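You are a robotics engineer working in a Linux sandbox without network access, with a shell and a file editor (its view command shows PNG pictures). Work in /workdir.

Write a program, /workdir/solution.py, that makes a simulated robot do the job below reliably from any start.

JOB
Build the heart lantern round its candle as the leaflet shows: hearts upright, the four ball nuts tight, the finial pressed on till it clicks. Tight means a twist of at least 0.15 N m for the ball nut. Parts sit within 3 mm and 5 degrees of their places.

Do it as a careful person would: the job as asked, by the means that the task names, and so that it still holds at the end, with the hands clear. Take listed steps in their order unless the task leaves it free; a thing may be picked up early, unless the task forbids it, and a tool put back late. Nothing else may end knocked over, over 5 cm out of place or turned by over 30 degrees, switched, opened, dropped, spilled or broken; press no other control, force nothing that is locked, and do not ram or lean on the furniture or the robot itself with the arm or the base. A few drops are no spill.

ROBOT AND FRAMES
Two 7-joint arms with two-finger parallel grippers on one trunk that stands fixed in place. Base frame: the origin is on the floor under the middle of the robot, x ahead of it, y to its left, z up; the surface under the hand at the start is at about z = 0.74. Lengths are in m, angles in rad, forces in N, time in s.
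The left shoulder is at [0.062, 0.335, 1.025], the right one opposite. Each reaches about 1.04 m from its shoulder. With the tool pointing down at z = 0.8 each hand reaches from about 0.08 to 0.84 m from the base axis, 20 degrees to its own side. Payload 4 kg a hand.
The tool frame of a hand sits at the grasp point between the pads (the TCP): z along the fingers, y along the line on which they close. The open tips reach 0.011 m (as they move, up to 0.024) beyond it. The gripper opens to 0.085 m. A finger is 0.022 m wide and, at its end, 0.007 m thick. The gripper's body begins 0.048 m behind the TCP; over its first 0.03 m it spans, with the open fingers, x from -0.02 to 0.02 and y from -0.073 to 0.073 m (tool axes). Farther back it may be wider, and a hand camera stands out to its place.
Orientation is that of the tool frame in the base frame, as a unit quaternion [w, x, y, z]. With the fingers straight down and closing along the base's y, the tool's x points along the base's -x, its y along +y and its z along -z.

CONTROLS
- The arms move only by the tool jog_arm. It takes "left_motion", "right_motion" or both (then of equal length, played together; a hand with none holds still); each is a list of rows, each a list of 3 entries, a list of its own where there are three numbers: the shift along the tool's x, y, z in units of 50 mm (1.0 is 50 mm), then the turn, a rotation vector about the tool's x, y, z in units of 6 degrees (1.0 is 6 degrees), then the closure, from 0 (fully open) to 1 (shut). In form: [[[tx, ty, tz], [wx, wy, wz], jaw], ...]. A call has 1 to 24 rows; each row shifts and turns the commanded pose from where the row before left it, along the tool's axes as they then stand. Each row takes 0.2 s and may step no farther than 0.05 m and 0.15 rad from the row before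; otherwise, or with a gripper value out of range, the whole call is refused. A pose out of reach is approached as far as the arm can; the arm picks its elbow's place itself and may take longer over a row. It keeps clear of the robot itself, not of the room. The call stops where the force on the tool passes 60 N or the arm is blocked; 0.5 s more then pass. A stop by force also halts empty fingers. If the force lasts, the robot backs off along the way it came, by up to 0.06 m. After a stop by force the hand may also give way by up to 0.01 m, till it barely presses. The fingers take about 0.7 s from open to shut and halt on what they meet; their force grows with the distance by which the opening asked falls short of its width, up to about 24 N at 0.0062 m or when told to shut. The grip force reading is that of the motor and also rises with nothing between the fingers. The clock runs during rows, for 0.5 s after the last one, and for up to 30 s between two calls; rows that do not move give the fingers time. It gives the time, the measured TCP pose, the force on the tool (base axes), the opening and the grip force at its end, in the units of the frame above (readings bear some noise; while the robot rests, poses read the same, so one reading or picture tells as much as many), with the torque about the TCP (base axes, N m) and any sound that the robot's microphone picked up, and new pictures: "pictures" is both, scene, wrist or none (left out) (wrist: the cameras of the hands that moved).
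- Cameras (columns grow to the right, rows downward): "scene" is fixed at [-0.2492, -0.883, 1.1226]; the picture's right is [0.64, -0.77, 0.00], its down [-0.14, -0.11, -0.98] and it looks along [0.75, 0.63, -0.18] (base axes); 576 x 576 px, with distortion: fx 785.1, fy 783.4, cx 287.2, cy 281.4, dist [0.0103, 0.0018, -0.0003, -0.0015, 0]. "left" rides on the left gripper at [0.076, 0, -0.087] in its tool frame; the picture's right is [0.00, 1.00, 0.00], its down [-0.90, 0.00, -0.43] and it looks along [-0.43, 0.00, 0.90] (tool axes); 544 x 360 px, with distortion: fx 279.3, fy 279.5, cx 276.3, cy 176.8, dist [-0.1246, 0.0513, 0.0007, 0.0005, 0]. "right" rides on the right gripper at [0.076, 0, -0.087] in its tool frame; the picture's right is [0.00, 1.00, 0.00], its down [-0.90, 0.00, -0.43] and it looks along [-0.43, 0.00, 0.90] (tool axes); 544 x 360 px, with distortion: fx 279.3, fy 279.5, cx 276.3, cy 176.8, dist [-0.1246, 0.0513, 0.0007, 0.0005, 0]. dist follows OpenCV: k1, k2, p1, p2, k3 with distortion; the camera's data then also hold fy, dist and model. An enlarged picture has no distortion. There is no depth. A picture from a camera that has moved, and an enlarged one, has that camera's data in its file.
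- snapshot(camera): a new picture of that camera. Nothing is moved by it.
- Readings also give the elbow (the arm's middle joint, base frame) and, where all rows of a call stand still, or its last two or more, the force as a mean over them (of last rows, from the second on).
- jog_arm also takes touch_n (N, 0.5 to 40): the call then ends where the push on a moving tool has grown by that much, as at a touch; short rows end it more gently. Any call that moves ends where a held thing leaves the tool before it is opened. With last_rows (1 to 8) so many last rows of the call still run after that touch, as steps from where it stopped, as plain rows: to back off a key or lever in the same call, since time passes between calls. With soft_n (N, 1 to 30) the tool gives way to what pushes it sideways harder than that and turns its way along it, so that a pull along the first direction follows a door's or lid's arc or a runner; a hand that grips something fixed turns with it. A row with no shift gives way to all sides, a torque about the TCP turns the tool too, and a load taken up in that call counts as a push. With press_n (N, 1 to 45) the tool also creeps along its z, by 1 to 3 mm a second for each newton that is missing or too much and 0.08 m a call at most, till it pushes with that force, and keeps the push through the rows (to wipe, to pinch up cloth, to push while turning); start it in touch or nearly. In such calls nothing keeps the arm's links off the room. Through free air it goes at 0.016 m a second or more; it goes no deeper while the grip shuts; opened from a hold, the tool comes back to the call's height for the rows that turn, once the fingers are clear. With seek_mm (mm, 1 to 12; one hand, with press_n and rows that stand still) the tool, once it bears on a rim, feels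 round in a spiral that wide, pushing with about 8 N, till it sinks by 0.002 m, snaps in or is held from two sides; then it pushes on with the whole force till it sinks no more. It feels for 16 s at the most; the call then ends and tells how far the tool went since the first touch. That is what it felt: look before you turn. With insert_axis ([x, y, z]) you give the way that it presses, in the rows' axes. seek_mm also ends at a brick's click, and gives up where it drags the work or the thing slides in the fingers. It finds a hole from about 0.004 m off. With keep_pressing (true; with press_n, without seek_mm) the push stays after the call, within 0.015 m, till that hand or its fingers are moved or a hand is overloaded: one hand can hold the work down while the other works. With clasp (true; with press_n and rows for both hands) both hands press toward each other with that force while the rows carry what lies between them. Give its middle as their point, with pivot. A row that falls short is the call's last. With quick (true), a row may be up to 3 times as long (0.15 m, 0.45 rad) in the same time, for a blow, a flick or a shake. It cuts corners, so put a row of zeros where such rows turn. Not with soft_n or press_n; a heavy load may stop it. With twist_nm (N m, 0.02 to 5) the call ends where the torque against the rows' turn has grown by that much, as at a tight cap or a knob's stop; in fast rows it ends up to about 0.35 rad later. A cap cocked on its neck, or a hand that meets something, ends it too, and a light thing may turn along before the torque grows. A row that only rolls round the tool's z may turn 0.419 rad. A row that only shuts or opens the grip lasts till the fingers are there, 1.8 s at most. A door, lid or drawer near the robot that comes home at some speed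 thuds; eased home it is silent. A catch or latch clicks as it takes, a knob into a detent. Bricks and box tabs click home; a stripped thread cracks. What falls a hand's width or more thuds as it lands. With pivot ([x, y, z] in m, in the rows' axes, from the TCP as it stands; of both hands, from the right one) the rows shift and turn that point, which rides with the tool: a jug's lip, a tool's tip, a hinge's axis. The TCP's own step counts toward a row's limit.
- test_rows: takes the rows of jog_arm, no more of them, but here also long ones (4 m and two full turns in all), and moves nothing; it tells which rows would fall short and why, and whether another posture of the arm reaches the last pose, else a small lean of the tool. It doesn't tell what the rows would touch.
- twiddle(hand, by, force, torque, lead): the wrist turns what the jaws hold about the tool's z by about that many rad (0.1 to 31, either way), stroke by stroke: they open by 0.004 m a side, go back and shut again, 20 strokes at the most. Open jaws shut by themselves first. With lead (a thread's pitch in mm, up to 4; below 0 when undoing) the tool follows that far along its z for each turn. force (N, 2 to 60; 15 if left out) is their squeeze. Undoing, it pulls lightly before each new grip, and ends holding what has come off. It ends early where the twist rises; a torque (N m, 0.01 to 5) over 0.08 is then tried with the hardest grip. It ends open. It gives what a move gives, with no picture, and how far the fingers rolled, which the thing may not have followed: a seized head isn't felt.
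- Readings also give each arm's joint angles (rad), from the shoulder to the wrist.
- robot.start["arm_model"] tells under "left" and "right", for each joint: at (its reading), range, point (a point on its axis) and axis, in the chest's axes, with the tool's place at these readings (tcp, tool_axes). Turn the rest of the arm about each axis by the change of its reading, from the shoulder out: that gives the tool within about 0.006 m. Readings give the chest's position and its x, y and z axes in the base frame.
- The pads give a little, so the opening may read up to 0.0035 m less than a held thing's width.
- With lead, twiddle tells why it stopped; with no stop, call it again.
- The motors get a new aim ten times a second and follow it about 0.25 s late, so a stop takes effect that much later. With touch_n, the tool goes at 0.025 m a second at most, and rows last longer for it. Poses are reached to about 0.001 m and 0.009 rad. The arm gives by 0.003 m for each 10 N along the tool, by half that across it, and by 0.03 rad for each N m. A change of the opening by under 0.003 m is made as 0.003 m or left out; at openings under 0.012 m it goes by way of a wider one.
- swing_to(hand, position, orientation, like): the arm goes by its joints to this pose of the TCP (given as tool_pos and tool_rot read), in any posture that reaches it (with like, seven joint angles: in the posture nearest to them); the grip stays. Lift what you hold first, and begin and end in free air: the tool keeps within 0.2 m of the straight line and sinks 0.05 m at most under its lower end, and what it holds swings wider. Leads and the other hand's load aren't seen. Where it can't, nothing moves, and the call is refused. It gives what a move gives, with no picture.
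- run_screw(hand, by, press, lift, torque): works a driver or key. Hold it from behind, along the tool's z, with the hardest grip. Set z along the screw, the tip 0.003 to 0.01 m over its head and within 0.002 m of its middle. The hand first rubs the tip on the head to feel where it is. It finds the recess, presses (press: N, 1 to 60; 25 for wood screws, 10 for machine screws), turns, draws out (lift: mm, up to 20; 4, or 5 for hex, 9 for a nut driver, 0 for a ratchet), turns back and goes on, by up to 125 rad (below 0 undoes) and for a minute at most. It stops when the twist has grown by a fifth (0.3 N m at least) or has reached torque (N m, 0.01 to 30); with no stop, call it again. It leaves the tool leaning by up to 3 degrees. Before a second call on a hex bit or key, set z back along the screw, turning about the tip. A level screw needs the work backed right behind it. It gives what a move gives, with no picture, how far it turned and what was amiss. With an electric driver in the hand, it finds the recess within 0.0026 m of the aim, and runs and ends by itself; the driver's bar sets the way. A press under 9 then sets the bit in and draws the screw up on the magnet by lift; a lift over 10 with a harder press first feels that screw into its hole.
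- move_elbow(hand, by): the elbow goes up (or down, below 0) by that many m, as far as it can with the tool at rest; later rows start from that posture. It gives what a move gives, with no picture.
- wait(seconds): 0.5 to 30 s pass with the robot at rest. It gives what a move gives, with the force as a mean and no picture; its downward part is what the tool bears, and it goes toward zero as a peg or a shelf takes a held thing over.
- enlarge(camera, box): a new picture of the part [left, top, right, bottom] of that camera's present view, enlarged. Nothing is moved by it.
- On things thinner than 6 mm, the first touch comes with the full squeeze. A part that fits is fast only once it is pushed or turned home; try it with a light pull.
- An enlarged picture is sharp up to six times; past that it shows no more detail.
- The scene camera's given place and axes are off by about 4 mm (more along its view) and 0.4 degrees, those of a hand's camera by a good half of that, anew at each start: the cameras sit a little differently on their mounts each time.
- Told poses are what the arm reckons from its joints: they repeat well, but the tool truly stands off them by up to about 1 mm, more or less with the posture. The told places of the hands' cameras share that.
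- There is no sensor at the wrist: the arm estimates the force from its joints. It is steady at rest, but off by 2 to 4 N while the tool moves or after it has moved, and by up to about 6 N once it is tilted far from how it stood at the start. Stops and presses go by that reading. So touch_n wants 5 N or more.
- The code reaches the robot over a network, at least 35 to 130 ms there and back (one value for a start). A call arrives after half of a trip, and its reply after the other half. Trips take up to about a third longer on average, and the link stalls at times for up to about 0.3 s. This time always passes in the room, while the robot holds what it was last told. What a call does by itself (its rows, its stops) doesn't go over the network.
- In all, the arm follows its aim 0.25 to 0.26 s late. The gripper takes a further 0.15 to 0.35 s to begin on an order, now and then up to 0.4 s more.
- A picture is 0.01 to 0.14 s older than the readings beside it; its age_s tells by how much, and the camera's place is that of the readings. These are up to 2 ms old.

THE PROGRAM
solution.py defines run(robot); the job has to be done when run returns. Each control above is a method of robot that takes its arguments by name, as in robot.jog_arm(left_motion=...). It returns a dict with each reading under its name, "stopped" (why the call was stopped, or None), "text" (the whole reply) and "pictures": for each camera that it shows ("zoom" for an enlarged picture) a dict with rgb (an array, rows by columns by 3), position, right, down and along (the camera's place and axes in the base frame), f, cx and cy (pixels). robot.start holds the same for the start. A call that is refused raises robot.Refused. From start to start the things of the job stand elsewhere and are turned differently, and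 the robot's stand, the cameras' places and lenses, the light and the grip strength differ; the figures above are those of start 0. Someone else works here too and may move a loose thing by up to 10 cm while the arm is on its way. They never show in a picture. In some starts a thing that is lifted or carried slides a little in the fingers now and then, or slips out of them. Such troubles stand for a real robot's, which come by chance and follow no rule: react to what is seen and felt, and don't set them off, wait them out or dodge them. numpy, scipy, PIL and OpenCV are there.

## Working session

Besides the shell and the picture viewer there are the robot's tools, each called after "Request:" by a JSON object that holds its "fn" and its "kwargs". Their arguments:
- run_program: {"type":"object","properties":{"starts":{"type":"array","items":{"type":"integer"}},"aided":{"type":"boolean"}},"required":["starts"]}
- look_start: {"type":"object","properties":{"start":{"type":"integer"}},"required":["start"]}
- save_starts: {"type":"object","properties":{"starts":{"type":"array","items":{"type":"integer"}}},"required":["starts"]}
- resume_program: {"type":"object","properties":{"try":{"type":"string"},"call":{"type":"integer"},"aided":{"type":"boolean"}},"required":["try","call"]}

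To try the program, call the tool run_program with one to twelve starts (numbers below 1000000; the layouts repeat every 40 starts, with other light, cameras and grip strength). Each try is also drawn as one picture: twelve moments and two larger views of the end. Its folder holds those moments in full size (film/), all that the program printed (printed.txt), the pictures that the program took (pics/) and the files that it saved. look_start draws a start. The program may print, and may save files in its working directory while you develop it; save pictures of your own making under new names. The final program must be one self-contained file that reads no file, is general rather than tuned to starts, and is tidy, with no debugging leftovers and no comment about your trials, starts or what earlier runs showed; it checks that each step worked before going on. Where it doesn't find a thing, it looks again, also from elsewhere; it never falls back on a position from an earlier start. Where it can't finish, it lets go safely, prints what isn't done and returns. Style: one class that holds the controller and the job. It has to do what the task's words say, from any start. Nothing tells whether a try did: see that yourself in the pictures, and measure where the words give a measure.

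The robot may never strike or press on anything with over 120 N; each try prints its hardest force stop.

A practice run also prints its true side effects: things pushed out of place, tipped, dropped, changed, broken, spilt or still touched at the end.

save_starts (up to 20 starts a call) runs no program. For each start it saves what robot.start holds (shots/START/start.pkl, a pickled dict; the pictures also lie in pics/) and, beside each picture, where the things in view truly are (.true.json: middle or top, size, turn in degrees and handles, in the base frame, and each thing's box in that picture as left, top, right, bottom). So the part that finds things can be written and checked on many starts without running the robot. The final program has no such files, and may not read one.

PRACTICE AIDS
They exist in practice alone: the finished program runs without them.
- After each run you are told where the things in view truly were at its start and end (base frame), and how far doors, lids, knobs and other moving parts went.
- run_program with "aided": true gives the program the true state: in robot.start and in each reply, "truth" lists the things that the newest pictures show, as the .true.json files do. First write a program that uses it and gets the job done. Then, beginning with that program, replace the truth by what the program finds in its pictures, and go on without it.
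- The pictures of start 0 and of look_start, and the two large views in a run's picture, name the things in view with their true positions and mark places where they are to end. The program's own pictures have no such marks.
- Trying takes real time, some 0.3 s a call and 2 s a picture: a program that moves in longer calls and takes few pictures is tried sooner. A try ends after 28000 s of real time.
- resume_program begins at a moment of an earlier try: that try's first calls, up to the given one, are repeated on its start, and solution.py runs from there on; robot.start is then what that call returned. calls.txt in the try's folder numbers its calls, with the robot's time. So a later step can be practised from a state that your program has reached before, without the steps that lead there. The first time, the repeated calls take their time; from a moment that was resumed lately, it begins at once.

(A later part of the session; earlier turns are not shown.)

Request:
{"fn": "run_program", "kwargs": {"starts": [300,301,302,303,304,305,306,307,308,309,310,311], "aided": false}}

```text
start 300: the program ran to its end; ended at 701 s after 460 calls; force stops 0; side effects: none; picture: runs/052_start300/film.png
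truly, at the start (base frame, m): lantern base middle [0.655, -0.058, 0.749], turned 128.0 degrees; corner post middle [0.763, 0.389, 0.821], turned -91.0 degrees; red heart panel middle [0.788, -0.276, 0.807], turned -97.0 degrees; corner post middle [0.762, 0.331, 0.821], turned -91.0 degrees; pink heart panel middle [0.773, -0.403, 0.807], turned -97.0 degrees; corner post middle [0.762, 0.273, 0.821], turned -91.0 degrees; red heart panel middle [0.718, -0.397, 0.807], turned -97.0 degrees; corner post middle [0.761, 0.215, 0.821], turned -91.0 degrees; pink heart panel middle [0.733, -0.27, 0.807], turned -97.0 degrees; gold candle cup middle [0.667, 0.303, 0.769], turned -91.0 degrees; battery pillar candle middle [0.763, 0.097, 0.784], turned -61.0 degrees; lantern roof middle [0.595, -0.318, 0.787], turned -97.0 degrees; ball nut middle [0.588, 0.282, 0.766], turned 10.0 degrees; ball nut middle [0.696, 0.097, 0.751], turned 156.0 degrees; ball nut middle [0.478, 0.33, 0.751], turned 54.0 degrees; ball nut middle [0.56, 0.119, 0.751], turned -17.0 degrees
truly, at the end (base frame, m): lantern base middle [0.531, -0.002, 0.749], turned 91.0 degrees; corner post middle [0.475, 0.053, 0.824], turned 91.0 degrees; red heart panel middle [0.788, -0.276, 0.807], turned -97.0 degrees; corner post middle [0.585, 0.054, 0.824], turned 1.0 degrees; pink heart panel middle [0.773, -0.403, 0.807], turned -97.0 degrees; corner post middle [0.586, -0.056, 0.824], turned -88.0 degrees; red heart panel middle [0.718, -0.397, 0.807], turned -97.0 degrees; corner post middle [0.476, -0.058, 0.824], turned -179.0 degrees; pink heart panel middle [0.733, -0.27, 0.807], turned -97.0 degrees; gold candle cup middle [0.531, -0.002, 0.759], turned -90.0 degrees; battery pillar candle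 middle [0.53, -0.002, 0.793], turned -91.0 degrees; lantern roof middle [0.531, -0.001, 0.905], turned -89.0 degrees; ball nut middle [0.588, 0.282, 0.766], turned 10.0 degrees; ball nut middle [0.696, 0.097, 0.751], turned 156.0 degrees; ball nut middle [0.478, 0.33, 0.751], turned 54.0 degrees; ball nut middle [0.568, 0.37, 0.766], turned 13.0 degrees
{'cup': [None], 'candle': [None], 'post': [None, None, 0.92, None], 'roof': [0.3], 'finial': [0.52]}
  #159 t256 l  (585.5,53.9,1030.7) y0.7 t0.0 F [-0.1, -0.4, 0.0] Mz 0.06 w32.0 q0.0,-0.5    {'heard': 'thud'}
  TROUBLE #160 post dropped on purpose at (585.8,55.0,890.0) y-179.2 t0.0 | fit_part>insert>carry>settle>travel
  fit28 sight #179 (434.6,81.5,774.4) y98.4 t83.5 d [ -4.2   0.3 -10.4] q0.32
  fit29 sight #179 (436.9,84.2,777.8) y97.4 t78.2 d [-1.9  3.  -7. ] q0.37
  fit30 sight #179 (435.4,81.0,772.7) y97.9 t83.1 d [ -3.4  -0.3 -12.1] q0.32
  fit31 sight #179 (585.3,105.8,754.9) y-82.5 t84.2 d [ 0.3 -1.2  7.1] q0.31
  fit32 sight #179 (585.4,105.8,754.9) y-82.5 t84.2 d [ 0.3 -1.2  7.1] q0.32
  fit33 sight #179 (586.3,104.5,750.4) y-83.0 t85.0 d [ 1.3 -2.5  2.6] q0.47
  RECOVERED post #161-188 (585.8,55.0,966.5) y-179.2 t0.0 -> (511.0,95.5,749.3) y-82.4 t89.9
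  RECOVERED post #218-236 (649.0,340.0,831.5) y-165.0 t0.0 -> (649.4,340.2,831.5) y14.9 t0.0
  #286 t492 r  (559.1,-140.6,992.7) y-3.1 t0.0 F [-0.2, 1.0, 1.0] Mz 0.02 w54.0 q-0.1,-0.5    {'heard': 'thud'}
  TROUBLE #287 roof dropped on purpose at (559.5,-141.3,955.0) y-3.3 t0.1 | fit_part>insert>carry>settle>travel
  RECOVERED roof #288-307 (559.5,-141.3,955.0) y-3.3 t0.1 -> (579.3,-236.2,770.0) y-7.3 t0.0
  TROUBLE #338 finial dropped on purpose at (549.2,-126.4,975.2) y8.3 t66.2 | fit_finial>hand_over>carry>settle>travel
  TROUBLE #453 the finial wasn't found again | regroup>regroup>_recover>recover>hunt
GAVE UP in the finial
== CKPT trouble call 456 t 694.9 real 1136
== CKPT end call 460 t 700.6 real 1143

start 301: the program ran to its end; ended at 1145 s after 614 calls; force stops 0; side effects: none; picture: runs/052_start301/film.png
truly, at the start (base frame, m): lantern base middle [0.653, -0.086, 0.749], turned 74.0 degrees; corner post middle [0.701, 0.292, 0.821], turned -92.0 degrees; red heart panel middle [0.734, -0.346, 0.807], turned -97.0 degrees; corner post middle [0.699, 0.234, 0.821], turned -92.0 degrees; pink heart panel middle [0.718, -0.473, 0.807], turned -97.0 degrees; corner post middle [0.697, 0.176, 0.821], turned -92.0 degrees; red heart panel middle [0.663, -0.467, 0.807], turned -97.0 degrees; corner post middle [0.695, 0.118, 0.821], turned -92.0 degrees; pink heart panel middle [0.679, -0.34, 0.807], turned -97.0 degrees; gold candle cup middle [0.603, 0.208, 0.769], turned -92.0 degrees; battery pillar candle middle [0.606, 0.288, 0.799], turned -92.0 degrees; lantern roof middle [0.54, -0.387, 0.787], turned -97.0 degrees; ball nut middle [0.414, 0.295, 0.751], turned 154.0 degrees; ball nut middle [0.476, 0.265, 0.766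], turned 75.0 degrees; ball nut middle [0.467, -0.083, 0.751], turned -10.0 degrees; ball nut middle [0.444, 0.362, 0.751], turned -10.0 degrees
truly, at the end (base frame, m): lantern base middle [0.489, -0.009, 0.749], turned 90.0 degrees; corner post middle [0.434, 0.046, 0.824], turned 90.0 degrees; red heart panel middle [0.734, -0.346, 0.807], turned -97.0 degrees; corner post middle [0.544, 0.046, 0.824], turned 0.0 degrees; pink heart panel middle [0.718, -0.473, 0.807], turned -97.0 degrees; corner post middle [0.544, -0.064, 0.824], turned -90.0 degrees; red heart panel middle [0.663, -0.467, 0.807], turned -97.0 degrees; corner post middle [0.434, -0.064, 0.824], turned -178.0 degrees; pink heart panel middle [0.679, -0.34, 0.807], turned -97.0 degrees; gold candle cup middle [0.49, -0.009, 0.759], turned -91.0 degrees; battery pillar candle middle [0.49, -0.009, 0.793], turned -129.0 degrees; lantern roof middle [0.489, -0.009, 0.905], turned -90.0 degrees; ball nut middle [0.414, 0.295, 0.751], turned 154.0 degrees; ball nut middle [0.476, 0.265, 0.766], turned 75.0 degrees; ball nut middle [0.544, 0.262, 0.766], turned 20.0 degrees; ball nut middle [0.444, 0.362, 0.751], turned -10.0 degrees
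.4,740.0) y-15.6 t0.0
  #186 t291 l  (563.5,-36.6,1028.9) y-90.5 t0.1 F [-1.3, 2.0, 0.5] Mz 0.03 w31.9 q-0.2,0.9    {'heard': 'thud'}
  TROUBLE #187 post dropped on purpose at (563.6,-36.1,890.0) y89.4 t0.0 | fit_part>insert>carry>settle>travel
  RECOVERED post #188-209 (563.6,-36.1,966.5) y89.4 t0.0 -> (573.2,-62.0,747.9) y1.0 t89.8
  RECOVERED post #240-258 (615.0,210.0,831.5) y180.0 t0.0 -> (612.9,129.3,762.5) y0.9 t89.9
  TROUBLE #258 the post fell over again | stretch>attempt>advance>fit_post>fit_part
  #282 t488 l  (631.4,120.4,1011.7) y75.3 t47.8 F [-1.5, 0.5, 3.1] Mz -0.16 w0.0 q0.6,-1.8   STOP 8: the held thing left the tool {'heard': 'thud'}
  TROUBLE #282 the post slipped from the fingers | settle>travel>travel>follow>check_hold
  RECOVERED post #283-302 (635.4,140.0,994.0) y-14.9 t89.8 -> (561.0,167.6,763.6) y-42.6 t90.0
  #309 t549 l  (578.0,188.5,803.5) y47.2 t4.0 F [-1.2, 2.2, 1.8] Mz -0.15 w0.0 q0.0,-1.0   STOP 3: the held thing left the tool 
  TROUBLE #309 the post slipped from the fingers | shift>take>move>follow>check_hold
  RECOVERED post #310-328 (560.1,167.0,780.3) y-42.7 t89.9 -> (561.3,169.4,763.5) y-40.1 t90.0
  RECOVERED post #357-376 (625.0,270.0,831.5) y120.0 t0.0 -> (624.4,269.6,831.5) y-60.3 t0.0
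  #404 t738 l  (640.1,158.6,1030.5) y-56.9 t0.1 F [-0.6, 0.6, 0.4] Mz 0.1 w31.9 q-0.4,0.6    {'heard': 'thud'}
  TROUBLE #405 post dropped on purpose at (639.7,159.7,890.0) y123.2 t0.0 | fit_part>insert>carry>settle>travel
  RECOVERED post #406-424 (639.7,159.7,966.5) y123.2 t0.0 -> (797.6,204.2,748.4) y170.4 t90.0
  #449 t834 l  (639.4,144.5,892.2) y-78.0 t42.3 F [-0.7, 1.4, 2.8] Mz -0.24 w0.0 q-0.2,0.6   STOP 21: the held thing left the tool 
  TROUBLE #449 the post slipped from the fingers | settle>travel>travel>follow>check_hold
  fit73 sight #468 (542.0,199.9,769.1) y61.1 t83.1 d [ 1.3 -3.4  5.1] q0.43
  fit76 sight #468 (675.2,126.6,751.5) y-118.9 t83.2 d [  2.   -0.2 -12.5] q0.47
  RECOVERED post #450-468 (645.7,160.3,870.8) y179.2 t16.1 -> (608.1,162.3,763.9) y-120.7 t90.0
  RECOVERED post #497-515 (645.0,160.0,831.5) y165.0 t0.0 -> (645.3,160.4,831.5) y165.0 t0.0
  #608 t1134 r  (488.5,-8.8,959.6) y91.6 t2.4 F [-0.5, 0.6, 8.2] Mz -0.04 w13.6 q-0.3,0.8  {'press_n': 10, 'seek_mm': 4}  {'the right tool went since the first touch': [-0.0002, 0.0001, -0.0002]}
  #609 t1136 r  (488.9,-8.1,958.2) y90.5 t2.5 F [-2.6, 0.2, 19.3] Mz -0.05 w13.6 q-0.3,0.8  {'press_n': 18}  {'heard': 'snap'}
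DONE
== CKPT end call 614 t 1144.9 real 2122

start 302: the program ran to its end; ended at 1022 s after 556 calls; force stops 0; side effects: none; picture: runs/052_start302/film.png
truly, at the start (base frame, m): lantern base middle [0.597, -0.015, 0.749], turned 41.0 degrees; corner post middle [0.645, 0.387, 0.821], turned -90.0 degrees; red heart panel middle [0.671, -0.226, 0.807], turned -85.0 degrees; corner post middle [0.645, 0.329, 0.821], turned -90.0 degrees; pink heart panel middle [0.681, -0.353, 0.807], turned -85.0 degrees; corner post middle [0.645, 0.271, 0.821], turned -90.0 degrees; red heart panel middle [0.626, -0.358, 0.807], turned -85.0 degrees; corner post middle [0.645, 0.213, 0.821], turned -90.0 degrees; pink heart panel middle [0.616, -0.23, 0.807], turned -85.0 degrees; gold candle cup middle [0.55, 0.3, 0.769], turned -90.0 degrees; battery pillar candle middle [0.722, 0.414, 0.784], turned -86.0 degrees; lantern roof middle [0.49, -0.304, 0.787], turned -85.0 degrees; ball nut middle [0.392, 0.262, 0.751], turned 116.0 degrees; ball nut middle [0.591, 0.141, 0.751], turned 13.0 degrees; ball nut middle [0.648, 0.164, 0.751], turned -101.0 degrees; ball nut middle [0.369, 0.416, 0.751], turned 51.0 degrees
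truly, at the end (base frame, m): lantern base middle [0.499, -0.004, 0.749], turned -4.0 degrees; corner post middle [0.448, 0.055, 0.824], turned 86.0 degrees; red heart panel middle [0.671, -0.226, 0.807], turned -85.0 degrees; corner post middle [0.557, 0.048, 0.825], turned -4.0 degrees; pink heart panel middle [0.681, -0.353, 0.807], turned -85.0 degrees; corner post middle [0.55, -0.062, 0.824], turned -94.0 degrees; red heart panel middle [0.626, -0.358, 0.807], turned -85.0 degrees; corner post middle [0.441, -0.055, 0.824], turned 176.0 degrees; pink heart panel middle [0.616, -0.23, 0.807], turned -85.0 degrees; gold candle cup middle [0.499, -0.005, 0.759], turned 116.0 degrees; battery pillar candle middle [0.499, -0.004, 0.793], turned -114.0 degrees; lantern roof middle [0.499, -0.004, 0.905], turned -94.0 degrees; ball nut middle [0.392, 0.262, 0.751], turned 116.0 degrees; ball nut middle [0.458, 0.36, 0.766], turned 29.0 degrees; ball nut middle [0.648, 0.164, 0.751], turned -101.0 degrees; ball nut middle [0.369, 0.416, 0.751], turned 51.0 degrees
1 (627.0,330.0,831.5) y-165.0 t0.0 -> (626.6,330.7,831.5) y-75.5 t0.0
  #412 t740 r  (493.7,-116.2,993.2) y-0.8 t0.1 F [0.4, 2.3, 0.7] Mz 0.09 w54.1 q-0.0,-0.5    {'heard': 'thud'}
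  TROUBLE #413 roof dropped on purpose at (495.0,-117.1,955.0) y-0.8 t0.1 | fit_part>insert>carry>settle>travel
  RECOVERED roof #414-432 (495.0,-117.1,955.0) y-0.8 t0.1 -> (490.4,-226.1,770.0) y2.2 t0.0
  #479 t863 r  (497.8,-2.3,965.0) y85.8 t0.4 F [-0.8, 0.2, 10.2] Mz 0.06 w13.6 q-0.3,0.7  {'press_n': 10, 'seek_mm': 4}  {'the right tool went since the first touch': [-0.0002, 0.001, -0.0005]}
  #490 t889 r  (500.2,-2.3,965.3) y86.7 t8.6 F [0.4, 2.5, 6.9] Mz -0.01 w13.6 q-0.3,0.7  {'press_n': 10, 'seek_mm': 4}  {'the right tool went since the first touch': [0.0017, -0.0025, 0.0002]}
  #499 t913 r  (498.0,-3.4,964.1) y86.2 t10.3 F [0.2, 0.0, 7.6] Mz 0.04 w13.6 q-0.3,0.7  {'press_n': 10, 'seek_mm': 4}  {'the right tool went since the first touch': [-0.0002, -0.003, -0.001]}
  #510 t939 r  (501.8,-0.2,964.2) y86.0 t17.1 F [-0.2, 2.8, 7.6] Mz 0.0 w13.6 q-0.2,0.7  {'press_n': 10, 'seek_mm': 4}  {'the right tool went since the first touch': [0.0036, -0.0012, 0.0002]}
  TROUBLE #511 the finial didn't go into its seat | stretch>attempt>advance>fit_finial>insert
  #518 t961 r  (503.5,-1.2,962.7) y87.9 t17.4 F [0.4, 0.5, 8.8] Mz 0.19 w13.6 q-0.2,0.7  {'press_n': 10, 'seek_mm': 4}  {'the right tool went since the first touch': [0.0046, -0.0018, -0.0008]}
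  #527 t976 r  (499.0,-5.7,959.9) y86.8 t24.2 F [2.4, 1.6, 0.0] Mz -0.04 w13.6 q-0.2,0.7  {'press_n': 10, 'seek_mm': 4} STOP 3: it sank and bears again, or is held from two sides {'the right tool went since the first touch': [0.0006, -0.0071, -0.0025]}
  #539 t991 r  (497.2,-15.8,948.5) y86.4 t32.4 F [3.3, 1.6, -0.7] Mz -0.26 w13.6 q-0.1,0.7  {'press_n': 10, 'seek_mm': 4} STOP 3: it sank and bears again, or is held from two sides {'the right tool went since the first touch': [-0.0011, -0.0208, -0.0117]}
  #547 t1010 r  (497.4,-30.2,948.5) y86.0 t31.6 F [3.6, 1.9, -0.4] Mz -0.21 w30.3 q-0.1,0.6    {'heard': 'thud'}
  TROUBLE #548 the finial didn't click | run>stretch>attempt>advance>fit_finial
GAVE UP in the finial
== CKPT trouble call 551 t 1011.1 real 2064
  #554 t1016 r  (497.9,-9.3,1066.2) y86.3 t29.1 F [3.0, 1.5, -1.3] Mz -0.11 w30.3 q0.6,1.0    {'right hand out of reach, approached as far as the arm can': 'row 4 (row 4: joint 6 at its end (1 is at the shoulder); short by 0.014 m and 0.0 rad)'}
== CKPT end call 556 t 1021.8 real 2080

start 303: the program ran to its end; ended at 1039 s after 573 calls; force stops 0; side effects: none; picture: runs/052_start303/film.png
truly, at the start (base frame, m): lantern base middle [0.655, -0.06, 0.749], turned 75.0 degrees; corner post middle [0.745, 0.387, 0.821], turned -90.0 degrees; red heart panel middle [0.762, -0.275, 0.807], turned -90.0 degrees; corner post middle [0.745, 0.329, 0.821], turned -90.0 degrees; pink heart panel middle [0.763, -0.403, 0.807], turned -90.0 degrees; corner post middle [0.745, 0.271, 0.821], turned -90.0 degrees; red heart panel middle [0.708, -0.404, 0.807], turned -90.0 degrees; corner post middle [0.745, 0.213, 0.821], turned -90.0 degrees; pink heart panel middle [0.707, -0.276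, 0.807], turned -90.0 degrees; gold candle cup middle [0.65, 0.3, 0.769], turned -90.0 degrees; battery pillar candle middle [0.821, 0.392, 0.784], turned -92.0 degrees; lantern roof middle [0.576, -0.34, 0.787], turned -90.0 degrees; ball nut middle [0.654, 0.447, 0.751], turned -29.0 degrees; ball nut middle [0.682, 0.099, 0.751], turned -57.0 degrees; ball nut middle [0.572, 0.468, 0.751], turned -160.0 degrees; ball nut middle [0.466, 0.366, 0.751], turned 2.0 degrees
truly, at the end (base frame, m): lantern base middle [0.531, -0.012, 0.749], turned 90.0 degrees; corner post middle [0.476, 0.042, 0.824], turned 90.0 degrees; red heart panel middle [0.762, -0.275, 0.807], turned -90.0 degrees; corner post middle [0.586, 0.043, 0.825], turned 0.0 degrees; pink heart panel middle [0.763, -0.403, 0.807], turned -90.0 degrees; corner post middle [0.587, -0.067, 0.824], turned -90.0 degrees; red heart panel middle [0.708, -0.404, 0.807], turned -90.0 degrees; corner post middle [0.477, -0.068, 0.825], turned -180.0 degrees; pink heart panel middle [0.707, -0.276, 0.807], turned -90.0 degrees; gold candle cup middle [0.532, -0.012, 0.759], turned -125.0 degrees; battery pillar candle middle [0.532, -0.012, 0.793], turned -70.0 degrees; lantern roof middle [0.532, -0.012, 0.905], turned -90.0 degrees; ball nut middle [0.654, 0.447, 0.751], turned -29.0 degrees; ball nut middle [0.692, 0.091, 0.751], turned -55.0 degrees; ball nut middle [0.572, 0.468, 0.751], turned -160.0 degrees; ball nut middle [0.466, 0.366, 0.751], turned 2.0 degrees
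.2 q-0.1,-0.0    {'heard': 'thud'}
  TROUBLE #135 candle dropped on purpose at (586.9,69.8,946.0) y-72.1 t2.3 | fit_part>insert>carry>settle>travel
  RECOVERED candle #136-154 (588.3,69.6,981.0) y-72.1 t2.3 -> (522.2,35.6,777.9) y-93.4 t90.0
  RECOVERED candle #183-201 (601.0,350.0,790.0) y135.0 t0.0 -> (602.6,350.4,790.0) y0.0 t0.0
  #227 t385 l  (662.5,126.0,1028.4) y62.1 t0.2 F [-0.1, 0.7, -1.1] Mz 0.02 w32.1 q0.4,-1.3    {'heard': 'thud'}
  TROUBLE #228 post dropped on purpose at (662.7,126.9,890.0) y62.3 t0.1 | fit_part>insert>carry>settle>travel
  RECOVERED post #229-247 (662.7,127.0,966.5) y62.3 t0.1 -> (659.7,52.2,748.1) y1.5 t89.8
  RECOVERED post #276-296 (601.0,350.0,831.5) y135.0 t0.0 -> (602.3,350.4,831.5) y-135.3 t0.0
  #340 t611 l  (629.3,119.2,1030.8) y-24.1 t0.2 F [-0.1, -0.2, -0.1] Mz 0.09 w0.0 q-0.1,0.0   STOP 10: the held thing left the tool {'heard': 'thud'}
  TROUBLE #340 the post slipped from the fingers | settle>travel>travel>follow>check_hold
  fit46 sight #359 (647.7,149.3,748.5) y-42.3 t80.1 d [-2.5  1.1  0.7] q0.48
  fit50 sight #359 (558.6,32.7,794.5) y138.9 t71.2 d [ 3.9 -1.7  9.7] q0.41
  RECOVERED post #341-359 (630.2,120.6,966.5) y156.3 t1.7 -> (601.9,88.7,760.6) y-38.1 t80.3
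  RECOVERED post #389-408 (601.0,350.0,831.5) y135.0 t0.0 -> (541.7,288.8,763.5) y-42.5 t89.5
  TROUBLE #408 the post fell over again | stretch>attempt>advance>fit_post>fit_part
  RECOVERED post #438-456 (651.0,320.0,831.5) y-165.0 t0.0 -> (651.0,320.9,831.5) y-165.4 t0.0
  #537 t990 r  (538.6,25.5,1017.0) y76.5 t8.5 F [0.1, -0.3, 0.8] Mz 0.0 w27.5 q0.2,0.9    {'heard': 'thud, thud'}
  TROUBLE #538 finial dropped on purpose at (539.1,26.6,1013.2) y76.6 t8.4 | fit_finial>insert>carry>settle>travel
  RECOVERED finial #539-559 (539.1,26.6,1013.2) y76.6 t8.4 -> (643.6,165.5,747.0) y37.4 t87.7
  TROUBLE #561 there is no room or reach to take the finial | hand_over>stage>shift>take>grasp
  TROUBLE #562 there is no room or reach to take the finial | hand_over>stage>shift>take>grasp
  TROUBLE #563 there is no room or reach to take the finial | hand_over>stage>shift>take>grasp
  TROUBLE #564 there is no room or reach to take the finial | hand_over>stage>shift>take>grasp
  TROUBLE #565 there is no room or reach to take the finial | hand_over>stage>shift>take>grasp
  TROUBLE #566 there is no room or reach to take the finial | hand_over>stage>shift>take>grasp
GAVE UP in the finial
== CKPT trouble call 569 t 1025.0 real 1765
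== CKPT end call 573 t 1039.0 real 1770

start 304: the program ran to its end; ended at 950 s after 573 calls; force stops 0; side effects: none; picture: runs/052_start304/film.png
truly, at the start (base frame, m): lantern base middle [0.637, -0.02, 0.749], turned 4.0 degrees; corner post middle [0.695, 0.387, 0.821], turned -90.0 degrees; red heart panel middle [0.724, -0.242, 0.807], turned -84.0 degrees; corner post middle [0.695, 0.329, 0.821], turned -90.0 degrees; pink heart panel middle [0.737, -0.369, 0.807], turned -84.0 degrees; corner post middle [0.695, 0.271, 0.821], turned -90.0 degrees; red heart panel middle [0.682, -0.375, 0.807], turned -84.0 degrees; corner post middle [0.695, 0.213, 0.821], turned -90.0 degrees; pink heart panel middle [0.669, -0.247, 0.807], turned -84.0 degrees; gold candle cup middle [0.6, 0.3, 0.769], turned -90.0 degrees; battery pillar candle middle [0.6, 0.38, 0.799], turned -90.0 degrees; lantern roof middle [0.544, -0.325, 0.787], turned -84.0 degrees; ball nut middle [0.697, 0.478, 0.751], turned 43.0 degrees; ball nut middle [0.534, 0.451, 0.751], turned -154.0 degrees; ball nut middle [0.655, 0.098, 0.751], turned -109.0 degrees; ball nut middle [0.437, 0.403, 0.751], turned -84.0 degrees
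truly, at the end (base frame, m): lantern base middle [0.501, 0.001, 0.749], turned 0.0 degrees; corner post middle [0.446, 0.056, 0.824], turned 90.0 degrees; red heart panel middle [0.724, -0.242, 0.807], turned -84.0 degrees; corner post middle [0.556, 0.056, 0.824], turned 0.0 degrees; pink heart panel middle [0.737, -0.369, 0.807], turned -84.0 degrees; corner post middle [0.556, -0.055, 0.824], turned -91.0 degrees; red heart panel middle [0.682, -0.375, 0.807], turned -84.0 degrees; corner post middle [0.446, -0.054, 0.824], turned 179.0 degrees; pink heart panel middle [0.669, -0.247, 0.807], turned -84.0 degrees; gold candle cup middle [0.501, 0.001, 0.759], turned 68.0 degrees; battery pillar candle middle [0.5, 0.001, 0.793], turned -123.0 degrees; lantern roof middle [0.525, -0.152, 0.775], turned -83.0 degrees; ball nut middle [0.697, 0.478, 0.751], turned 43.0 degrees; ball nut middle [0.534, 0.451, 0.751], turned -154.0 degrees; ball nut middle [0.507, 0.34, 0.766], turned -94.0 degrees; ball nut middle [0.437, 0.403, 0.751], turned -84.0 degrees
{'cup': [0.29], 'candle': [None], 'post': [0.79, None, None, 0.85], 'roof': [0.49], 'finial': [0.47]}
  #101 t173 l  (550.0,150.1,926.1) y-45.0 t0.1 F [-1.0, -0.5, 0.3] Mz -0.11 w66.5 q-0.2,0.3    {'heard': 'thud'}
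  TROUBLE #102 cup dropped on purpose at (549.9,150.3,890.0) y-0.1 t0.1 | fit_part>insert>carry>settle>travel
  RECOVERED cup #103-122 (549.9,150.3,904.5) y-0.1 t0.1 -> (567.1,169.6,757.9) y-3.8 t17.3
  RECOVERED cup #136-155 (605.0,280.0,769.5) y120.0 t0.0 -> (606.6,280.8,769.5) y-32.0 t0.0
  #197 t337 l  (463.3,-32.9,1030.8) y6.8 t0.3 F [-1.3, 1.1, 1.8] Mz -0.03 w31.9 q-0.1,-0.9    {'heard': 'thud'}
  TROUBLE #198 post dropped on purpose at (463.4,-32.7,890.0) y6.5 t0.0 | fit_part>insert>carry>settle>travel
  fit25 sight #220 (647.6,-82.4,787.4) y-45.0 t76.1 d [4.2 2.  2.6] q0.17
  fit26 sight #220 (650.0,-84.3,769.2) y-44.1 t82.4 d [  6.6   0.2 -15.6] q0.20
  fit27 sight #220 (647.3,-82.8,787.0) y-45.0 t75.5 d [3.9 1.7 2.2] q0.19
  fit28 sight #220 (545.2,-190.1,747.1) y137.3 t75.6 d [ 4.9  1.2 -0.7] q0.19
  fit29 sight #220 (545.7,-190.6,746.9) y134.1 t73.0 d [ 5.4  0.6 -0.9] q0.18
  fit30 sight #220 (543.5,-191.9,748.3) y137.5 t80.3 d [ 3.2 -0.7  0.5] q0.18
  fit33 sight #229 (649.5,-99.7,751.1) y-50.7 t90.0 d [6.1 0.5 2.1] q0.46
  RECOVERED post #199-251 (463.4,-32.7,966.5) y6.5 t0.0 -> (599.2,-140.8,750.4) y-50.8 t89.8
  RECOVERED post #281-300 (595.0,300.0,831.5) y-165.0 t0.0 -> (596.8,300.9,831.5) y-75.6 t0.0
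  #344 t619 l  (553.0,56.0,1029.7) y-0.9 t0.0 F [-1.9, 1.3, 1.3] Mz -0.13 w31.9 q0.0,-0.5    {'heard': 'thud'}
  TROUBLE #345 post dropped on purpose at (554.8,55.8,890.0) y179.6 t0.0 | fit_part>insert>carry>settle>travel
  RECOVERED post #346-365 (554.8,55.8,966.5) y179.6 t0.0 -> (616.9,139.2,757.7) y144.3 t83.1
  RECOVERED post #379-398 (645.0,270.0,831.5) y120.0 t0.0 -> (646.2,269.9,831.5) y118.9 t0.0
  #446 t815 r  (514.7,-107.5,993.5) y2.1 t0.1 F [-0.8, -0.9, 2.8] Mz -0.11 w54.3 q-0.2,-0.5    {'heard': 'thud'}
  TROUBLE #447 roof dropped on purpose at (515.4,-108.0,955.0) y1.9 t0.0 | fit_part>insert>carry>settle>travel
  TROUBLE #566 the roof wasn't found again | regroup>regroup>_recover>recover>hunt
GAVE UP in the roof
== CKPT trouble call 569 t 944.5 real 1575
== CKPT end call 573 t 950.1 real 1580

start 305: the program ran to its end; ended at 827 s after 474 calls; force stops 0; side effects: none; picture: runs/052_start305/film.png
truly, at the start (base frame, m): lantern base middle [0.603, -0.085, 0.749], turned -86.0 degrees; corner post middle [0.666, 0.364, 0.821], turned -88.0 degrees; red heart panel middle [0.654, -0.322, 0.807], turned -81.0 degrees; corner post middle [0.667, 0.306, 0.821], turned -88.0 degrees; pink heart panel middle [0.673, -0.448, 0.807], turned -81.0 degrees; corner post middle [0.669, 0.248, 0.821], turned -88.0 degrees; red heart panel middle [0.619, -0.457, 0.807], turned -81.0 degrees; corner post middle [0.671, 0.19, 0.821], turned -88.0 degrees; pink heart panel middle [0.599, -0.33, 0.807], turned -81.0 degrees; gold candle cup middle [0.573, 0.275, 0.769], turned -88.0 degrees; battery pillar candle middle [0.578, 0.062, 0.784], turned 155.0 degrees; lantern roof middle [0.478, -0.413, 0.787], turned -81.0 degrees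; ball nut middle [0.367, 0.321, 0.751], turned 59.0 degrees; ball nut middle [0.367, 0.038, 0.751], turned -140.0 degrees; ball nut middle [0.528, 0.379, 0.766], turned 55.0 degrees; ball nut middle [0.667, 0.02, 0.751], turned 90.0 degrees
truly, at the end (base frame, m): lantern base middle [0.492, -0.001, 0.749], turned -90.0 degrees; corner post middle [0.437, 0.054, 0.824], turned 90.0 degrees; red heart panel middle [0.654, -0.322, 0.807], turned -81.0 degrees; corner post middle [0.547, 0.055, 0.824], turned 1.0 degrees; pink heart panel middle [0.673, -0.448, 0.807], turned -81.0 degrees; corner post middle [0.547, -0.056, 0.824], turned -90.0 degrees; red heart panel middle [0.619, -0.457, 0.807], turned -81.0 degrees; corner post middle [0.437, -0.055, 0.824], turned -180.0 degrees; pink heart panel middle [0.599, -0.33, 0.807], turned -81.0 degrees; gold candle cup middle [0.493, 0.0, 0.759], turned -67.0 degrees; battery pillar candle middle [0.492, -0.001, 0.793], turned 155.0 degrees; lantern roof middle [0.492, 0.0, 0.905], turned -90.0 degrees; ball nut middle [0.367, 0.321, 0.751], turned 59.0 degrees; ball nut middle [0.417, 0.43, 0.751], turned -80.0 degrees; ball nut middle [0.528, 0.379, 0.766], turned 55.0 degrees; ball nut middle [0.477, 0.309, 0.766], turned 121.0 degrees
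{'cup': [0.72], 'candle': [None], 'post': [None, 0.33, None, None], 'roof': [0.25], 'finial': [None]}
  fit6 spot #68 (669.1,21.9,749.0) y0.0 t0.0 d [0. 0. 0.] q0.00
  TROUBLE #68 the nut isn't where it was | put_aside>shift>take>grasp>spot
  RECOVERED nut #69-87 (668.0,23.0,749.0) y0.0 t0.0 -> (589.7,35.9,749.0) y0.0 t0.0
  #138 t242 l  (490.8,-0.6,926.1) y-45.3 t0.3 F [-1.7, -0.7, 0.7] Mz 0.23 w66.5 q-0.1,0.1    {'heard': 'thud'}
  TROUBLE #139 cup dropped on purpose at (491.4,0.1,890.0) y-0.3 t0.0 | fit_part>insert>carry>settle>travel
  RECOVERED cup #140-159 (491.4,0.1,904.5) y-0.3 t0.0 -> (559.8,118.1,754.5) y-52.0 t0.0
  #217 t358 l  (601.9,79.4,1029.7) y-89.8 t0.2 F [0.8, -0.8, -0.8] Mz 0.11 w32.0 q-0.3,1.0    {'heard': 'thud'}
  TROUBLE #218 post dropped on purpose at (601.8,80.6,890.0) y90.4 t0.0 | fit_part>insert>carry>settle>travel
  fit32 sight #237 (628.1,-37.5,751.9) y-160.0 t90.0 d [-2.1 -2.8  2.9] q0.34
  RECOVERED post #219-237 (601.8,80.5,966.5) y90.4 t0.0 -> (604.6,35.7,749.8) y19.9 t89.7
  RECOVERED post #267-286 (567.0,210.0,831.5) y120.0 t0.0 -> (566.2,209.3,831.5) y-150.2 t0.0
  #331 t581 l  (583.4,251.6,1029.6) y26.0 t0.2 F [0.9, -0.7, 0.7] Mz 0.09 w0.0 q0.3,-0.5   STOP 10: the held thing left the tool 
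  TROUBLE #331 the post slipped from the fingers | settle>travel>travel>follow>check_hold
  RECOVERED post #332-351 (583.8,251.9,966.3) y26.0 t0.2 -> (600.1,273.7,831.5) y38.4 t0.0
  #382 t677 r  (483.6,-225.7,993.3) y4.8 t0.3 F [-0.9, 0.1, 0.5] Mz -0.01 w54.4 q-0.0,-0.2    {'heard': 'thud'}
  TROUBLE #383 roof dropped on purpose at (484.4,-225.2,955.0) y4.5 t0.1 | fit_part>insert>carry>settle>travel
  RECOVERED roof #384-403 (484.4,-225.2,955.0) y4.5 t0.1 -> (480.1,-315.3,770.0) y6.4 t0.0
  #468 t816 r  (492.9,1.9,959.5) y90.2 t1.0 F [0.3, 0.5, 0.9] Mz -0.01 w13.6 q-0.3,0.8  {'touch_n': 6} STOP 5: touch {'heard': 'snap'}
DONE
== CKPT end call 474 t 827.3 real 1445

start 306: the program ran to its end; ended at 770 s after 493 calls; force stops 0; side effects: none; picture: runs/052_start306/film.png
truly, at the start (base frame, m): lantern base middle [0.561, 0.047, 0.749], turned -75.0 degrees; corner post middle [0.609, 0.439, 0.821], turned -88.0 degrees; red heart panel middle [0.674, -0.254, 0.807], turned -100.0 degrees; corner post middle [0.61, 0.381, 0.821], turned -88.0 degrees; pink heart panel middle [0.651, -0.38, 0.807], turned -100.0 degrees; corner post middle [0.612, 0.323, 0.821], turned -88.0 degrees; red heart panel middle [0.597, -0.37, 0.807], turned -100.0 degrees; corner post middle [0.614, 0.265, 0.821], turned -88.0 degrees; pink heart panel middle [0.62, -0.244, 0.807], turned -100.0 degrees; gold candle cup middle [0.516, 0.35, 0.769], turned -88.0 degrees; battery pillar candle middle [0.7, 0.159, 0.784], turned -112.0 degrees; lantern roof middle [0.479, -0.283, 0.787], turned -100.0 degrees; ball nut middle [0.361, 0.129, 0.751], turned -9.0 degrees; ball nut middle [0.425, 0.176, 0.751], turned 156.0 degrees; ball nut middle [0.412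, 0.36, 0.766], turned 171.0 degrees; ball nut middle [0.526, 0.167, 0.751], turned -20.0 degrees
truly, at the end (base frame, m): lantern base middle [0.492, 0.009, 0.749], turned -90.0 degrees; corner post middle [0.438, 0.064, 0.824], turned 90.0 degrees; red heart panel middle [0.674, -0.254, 0.807], turned -100.0 degrees; corner post middle [0.547, 0.064, 0.824], turned 0.0 degrees; pink heart panel middle [0.651, -0.38, 0.807], turned -100.0 degrees; corner post middle [0.547, -0.046, 0.824], turned -90.0 degrees; red heart panel middle [0.597, -0.37, 0.807], turned -100.0 degrees; corner post middle [0.437, -0.046, 0.824], turned 180.0 degrees; pink heart panel middle [0.62, -0.244, 0.807], turned -100.0 degrees; gold candle cup middle [0.492, 0.008, 0.759], turned 43.0 degrees; battery pillar candle middle [0.492, 0.008, 0.793], turned -142.0 degrees; lantern roof middle [0.492, 0.009, 0.905], turned -90.0 degrees; ball nut middle [0.439, 0.28, 0.766], turned 13.0 degrees; ball nut middle [0.425, 0.176, 0.751], turned 156.0 degrees; ball nut middle [0.412, 0.36, 0.766], turned 171.0 degrees; ball nut middle [0.526, 0.148, 0.751], turned -1.0 degrees
{'cup': [0.36], 'candle': [None], 'post': [None, None, None, None], 'roof': [None], 'finial': [0.76]}
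  #89 t155 l  (504.0,166.3,926.0) y-3.7 t0.3 F [0.4, 1.0, 0.3] Mz -0.09 w66.5 q-0.0,-0.3    {'heard': 'thud'}
  TROUBLE #90 cup dropped on purpose at (503.9,166.0,890.0) y-48.7 t0.1 | fit_part>insert>carry>settle>travel
  fit10 mouth_side #110 (528.3,152.8,739.5) y-67.9 t2.0 d [0. 0. 0.] q0.00
  RECOVERED cup #91-110 (503.9,166.0,904.5) y-48.7 t0.1 -> (528.6,152.4,754.0) y112.1 t2.0
  RECOVERED cup #140-158 (645.0,130.0,767.0) y165.0 t90.0 -> (638.1,131.1,767.5) y165.0 t89.8
  RECOVERED cup #188-207 (535.0,280.0,769.5) y135.0 t0.0 -> (536.1,280.8,769.5) y-52.1 t0.0
  fit53 spot #334 (578.4,182.2,747.0) y46.9 t87.7 d [ 0.1 -0.6  0. ] q0.19
  TROUBLE #334 the finial isn't where it was | stage>shift>take>grasp>spot
  RECOVERED finial #335-353 (574.0,181.0,747.0) y70.0 t87.7 -> (580.9,177.5,747.0) y15.2 t87.7
  #364 t618 l  (521.1,256.7,928.1) y90.3 t45.8 F [0.6, 1.0, -1.3] Mz -0.18 w49.5 q-0.0,-0.8    {'heard': 'thud'}
  TROUBLE #365 finial dropped on purpose at (520.0,244.3,915.8) y-0.0 t46.1 | fit_finial>hand_over>carry>settle>travel
  fit56 confirm #393 (455.6,294.6,762.0) y146.7 t87.7 d [-0.2  0.1  0. ] q0.38
  fit57 confirm #421 (455.3,294.8,761.6) y147.4 t87.7 d [-0.5 -0.2 -0.4] q0.36
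  TROUBLE #486 the finial wasn't found again | regroup>regroup>_recover>recover>hunt
GAVE UP in the finial
== CKPT trouble call 489 t 763.6 real 1249
== CKPT end call 493 t 769.7 real 1256

start 307: the program ran to its end; ended at 1113 s after 615 calls; force stops 0; side effects: none; picture: runs/052_start307/film.png
truly, at the start (base frame, m): lantern base middle [0.607, -0.072, 0.749], turned -124.0 degrees; corner post middle [0.745, 0.337, 0.821], turned -90.0 degrees; red heart panel middle [0.776, -0.301, 0.807], turned -93.0 degrees; corner post middle [0.745, 0.279, 0.821], turned -90.0 degrees; pink heart panel middle [0.769, -0.429, 0.807], turned -93.0 degrees; corner post middle [0.745, 0.221, 0.821], turned -90.0 degrees; red heart panel middle [0.714, -0.426, 0.807], turned -93.0 degrees; corner post middle [0.745, 0.163, 0.821], turned -90.0 degrees; pink heart panel middle [0.721, -0.298, 0.807], turned -93.0 degrees; gold candle cup middle [0.65, 0.25, 0.769], turned -90.0 degrees; battery pillar candle middle [0.625, 0.067, 0.784], turned 164.0 degrees; lantern roof middle [0.585, -0.355, 0.787], turned -93.0 degrees; ball nut middle [0.8, 0.135, 0.751], turned 170.0 degrees; ball nut middle [0.73, 0.096, 0.751], turned 154.0 degrees; ball nut middle [0.65, 0.157, 0.766], turned 113.0 degrees; ball nut middle [0.522, 0.395, 0.751], turned -148.0 degrees
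truly, at the end (base frame, m): lantern base middle [0.528, 0.003, 0.749], turned -91.0 degrees; corner post middle [0.474, 0.059, 0.824], turned 90.0 degrees; red heart panel middle [0.776, -0.301, 0.807], turned -93.0 degrees; corner post middle [0.584, 0.058, 0.824], turned 0.0 degrees; pink heart panel middle [0.769, -0.429, 0.807], turned -93.0 degrees; corner post middle [0.583, -0.052, 0.824], turned -90.0 degrees; red heart panel middle [0.714, -0.426, 0.807], turned -93.0 degrees; corner post middle [0.473, -0.051, 0.824], turned 180.0 degrees; pink heart panel middle [0.721, -0.298, 0.807], turned -93.0 degrees; gold candle cup middle [0.528, 0.003, 0.759], turned -72.0 degrees; battery pillar candle middle [0.528, 0.003, 0.793], turned 162.0 degrees; lantern roof middle [0.529, 0.004, 0.905], turned -91.0 degrees; ball nut middle [0.8, 0.135, 0.751], turned 170.0 degrees; ball nut middle [0.73, 0.096, 0.751], turned 154.0 degrees; ball nut middle [0.651, 0.159, 0.766], turned 112.0 degrees; ball nut middle [0.522, 0.395, 0.751], turned -148.0 degrees
 at (671.8,178.1,890.0) y131.3 t0.2 | fit_part>insert>carry>settle>travel
  fit38 sight #237 (740.8,198.7,790.3) y133.0 t73.0 d [ 6.  -2.6  5.5] q0.30
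  fit40 sight #237 (736.7,200.6,773.7) y132.2 t80.2 d [  1.9  -0.8 -11.2] q0.32
  fit41 sight #237 (841.2,307.1,743.9) y-45.7 t71.9 d [-3.9  6.5 -3.9] q0.29
  fit42 sight #237 (845.5,310.7,758.0) y-43.1 t82.3 d [ 0.4 10.  10.2] q0.45
  fit43 sight #237 (837.6,302.0,757.8) y-43.4 t79.2 d [-7.5  1.3 10. ] q0.35
  RECOVERED post #219-237 (671.9,177.9,966.5) y131.3 t0.2 -> (791.5,253.3,764.3) y136.3 t89.8
  RECOVERED post #270-288 (605.0,310.0,831.5) y-165.0 t0.0 -> (532.0,270.0,764.0) y-64.2 t89.9
  TROUBLE #288 the post fell over again | stretch>attempt>advance>fit_post>fit_part
  RECOVERED post #317-336 (555.0,280.0,831.5) y-165.0 t0.0 -> (555.3,280.1,831.5) y-165.7 t0.0
  #346 t605 l  (585.8,57.9,1031.3) y-0.6 t0.1 F [-0.6, -0.1, 0.3] Mz 0.14 w31.9 q0.1,-0.4    {'heard': 'thud'}
  TROUBLE #347 post dropped on purpose at (584.2,57.4,891.7) y179.4 t0.0 | fit_part>insert>carry>settle>travel
  RECOVERED post #348-366 (584.2,57.4,968.2) y179.4 t0.0 -> (578.7,34.6,767.2) y3.2 t89.7
  #375 t661 l  (578.3,57.6,899.8) y93.7 t1.4 F [-1.1, 0.5, -1.4] Mz 0.1 w0.0 q0.4,-1.9   STOP 4: the held thing left the tool 
  TROUBLE #375 the post slipped from the fingers | settle>travel>travel>follow>check_hold
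  RECOVERED post #376-395 (578.6,31.9,880.9) y3.4 t89.7 -> (578.5,40.5,767.7) y4.3 t89.9
  RECOVERED post #424-443 (555.0,280.0,831.5) y-165.0 t0.0 -> (555.4,279.9,831.5) y14.7 t0.0
  fit85 spot #503 (559.4,190.5,762.0) y-87.7 t87.7 d [0.1 0.5 0. ] q0.24
  TROUBLE #503 the finial isn't where it was | fit_finial>hand_over>take>grasp>spot
  RECOVERED finial #504-523 (555.0,190.0,762.0) y-105.0 t87.7 -> (563.0,208.5,762.0) y-121.7 t87.7
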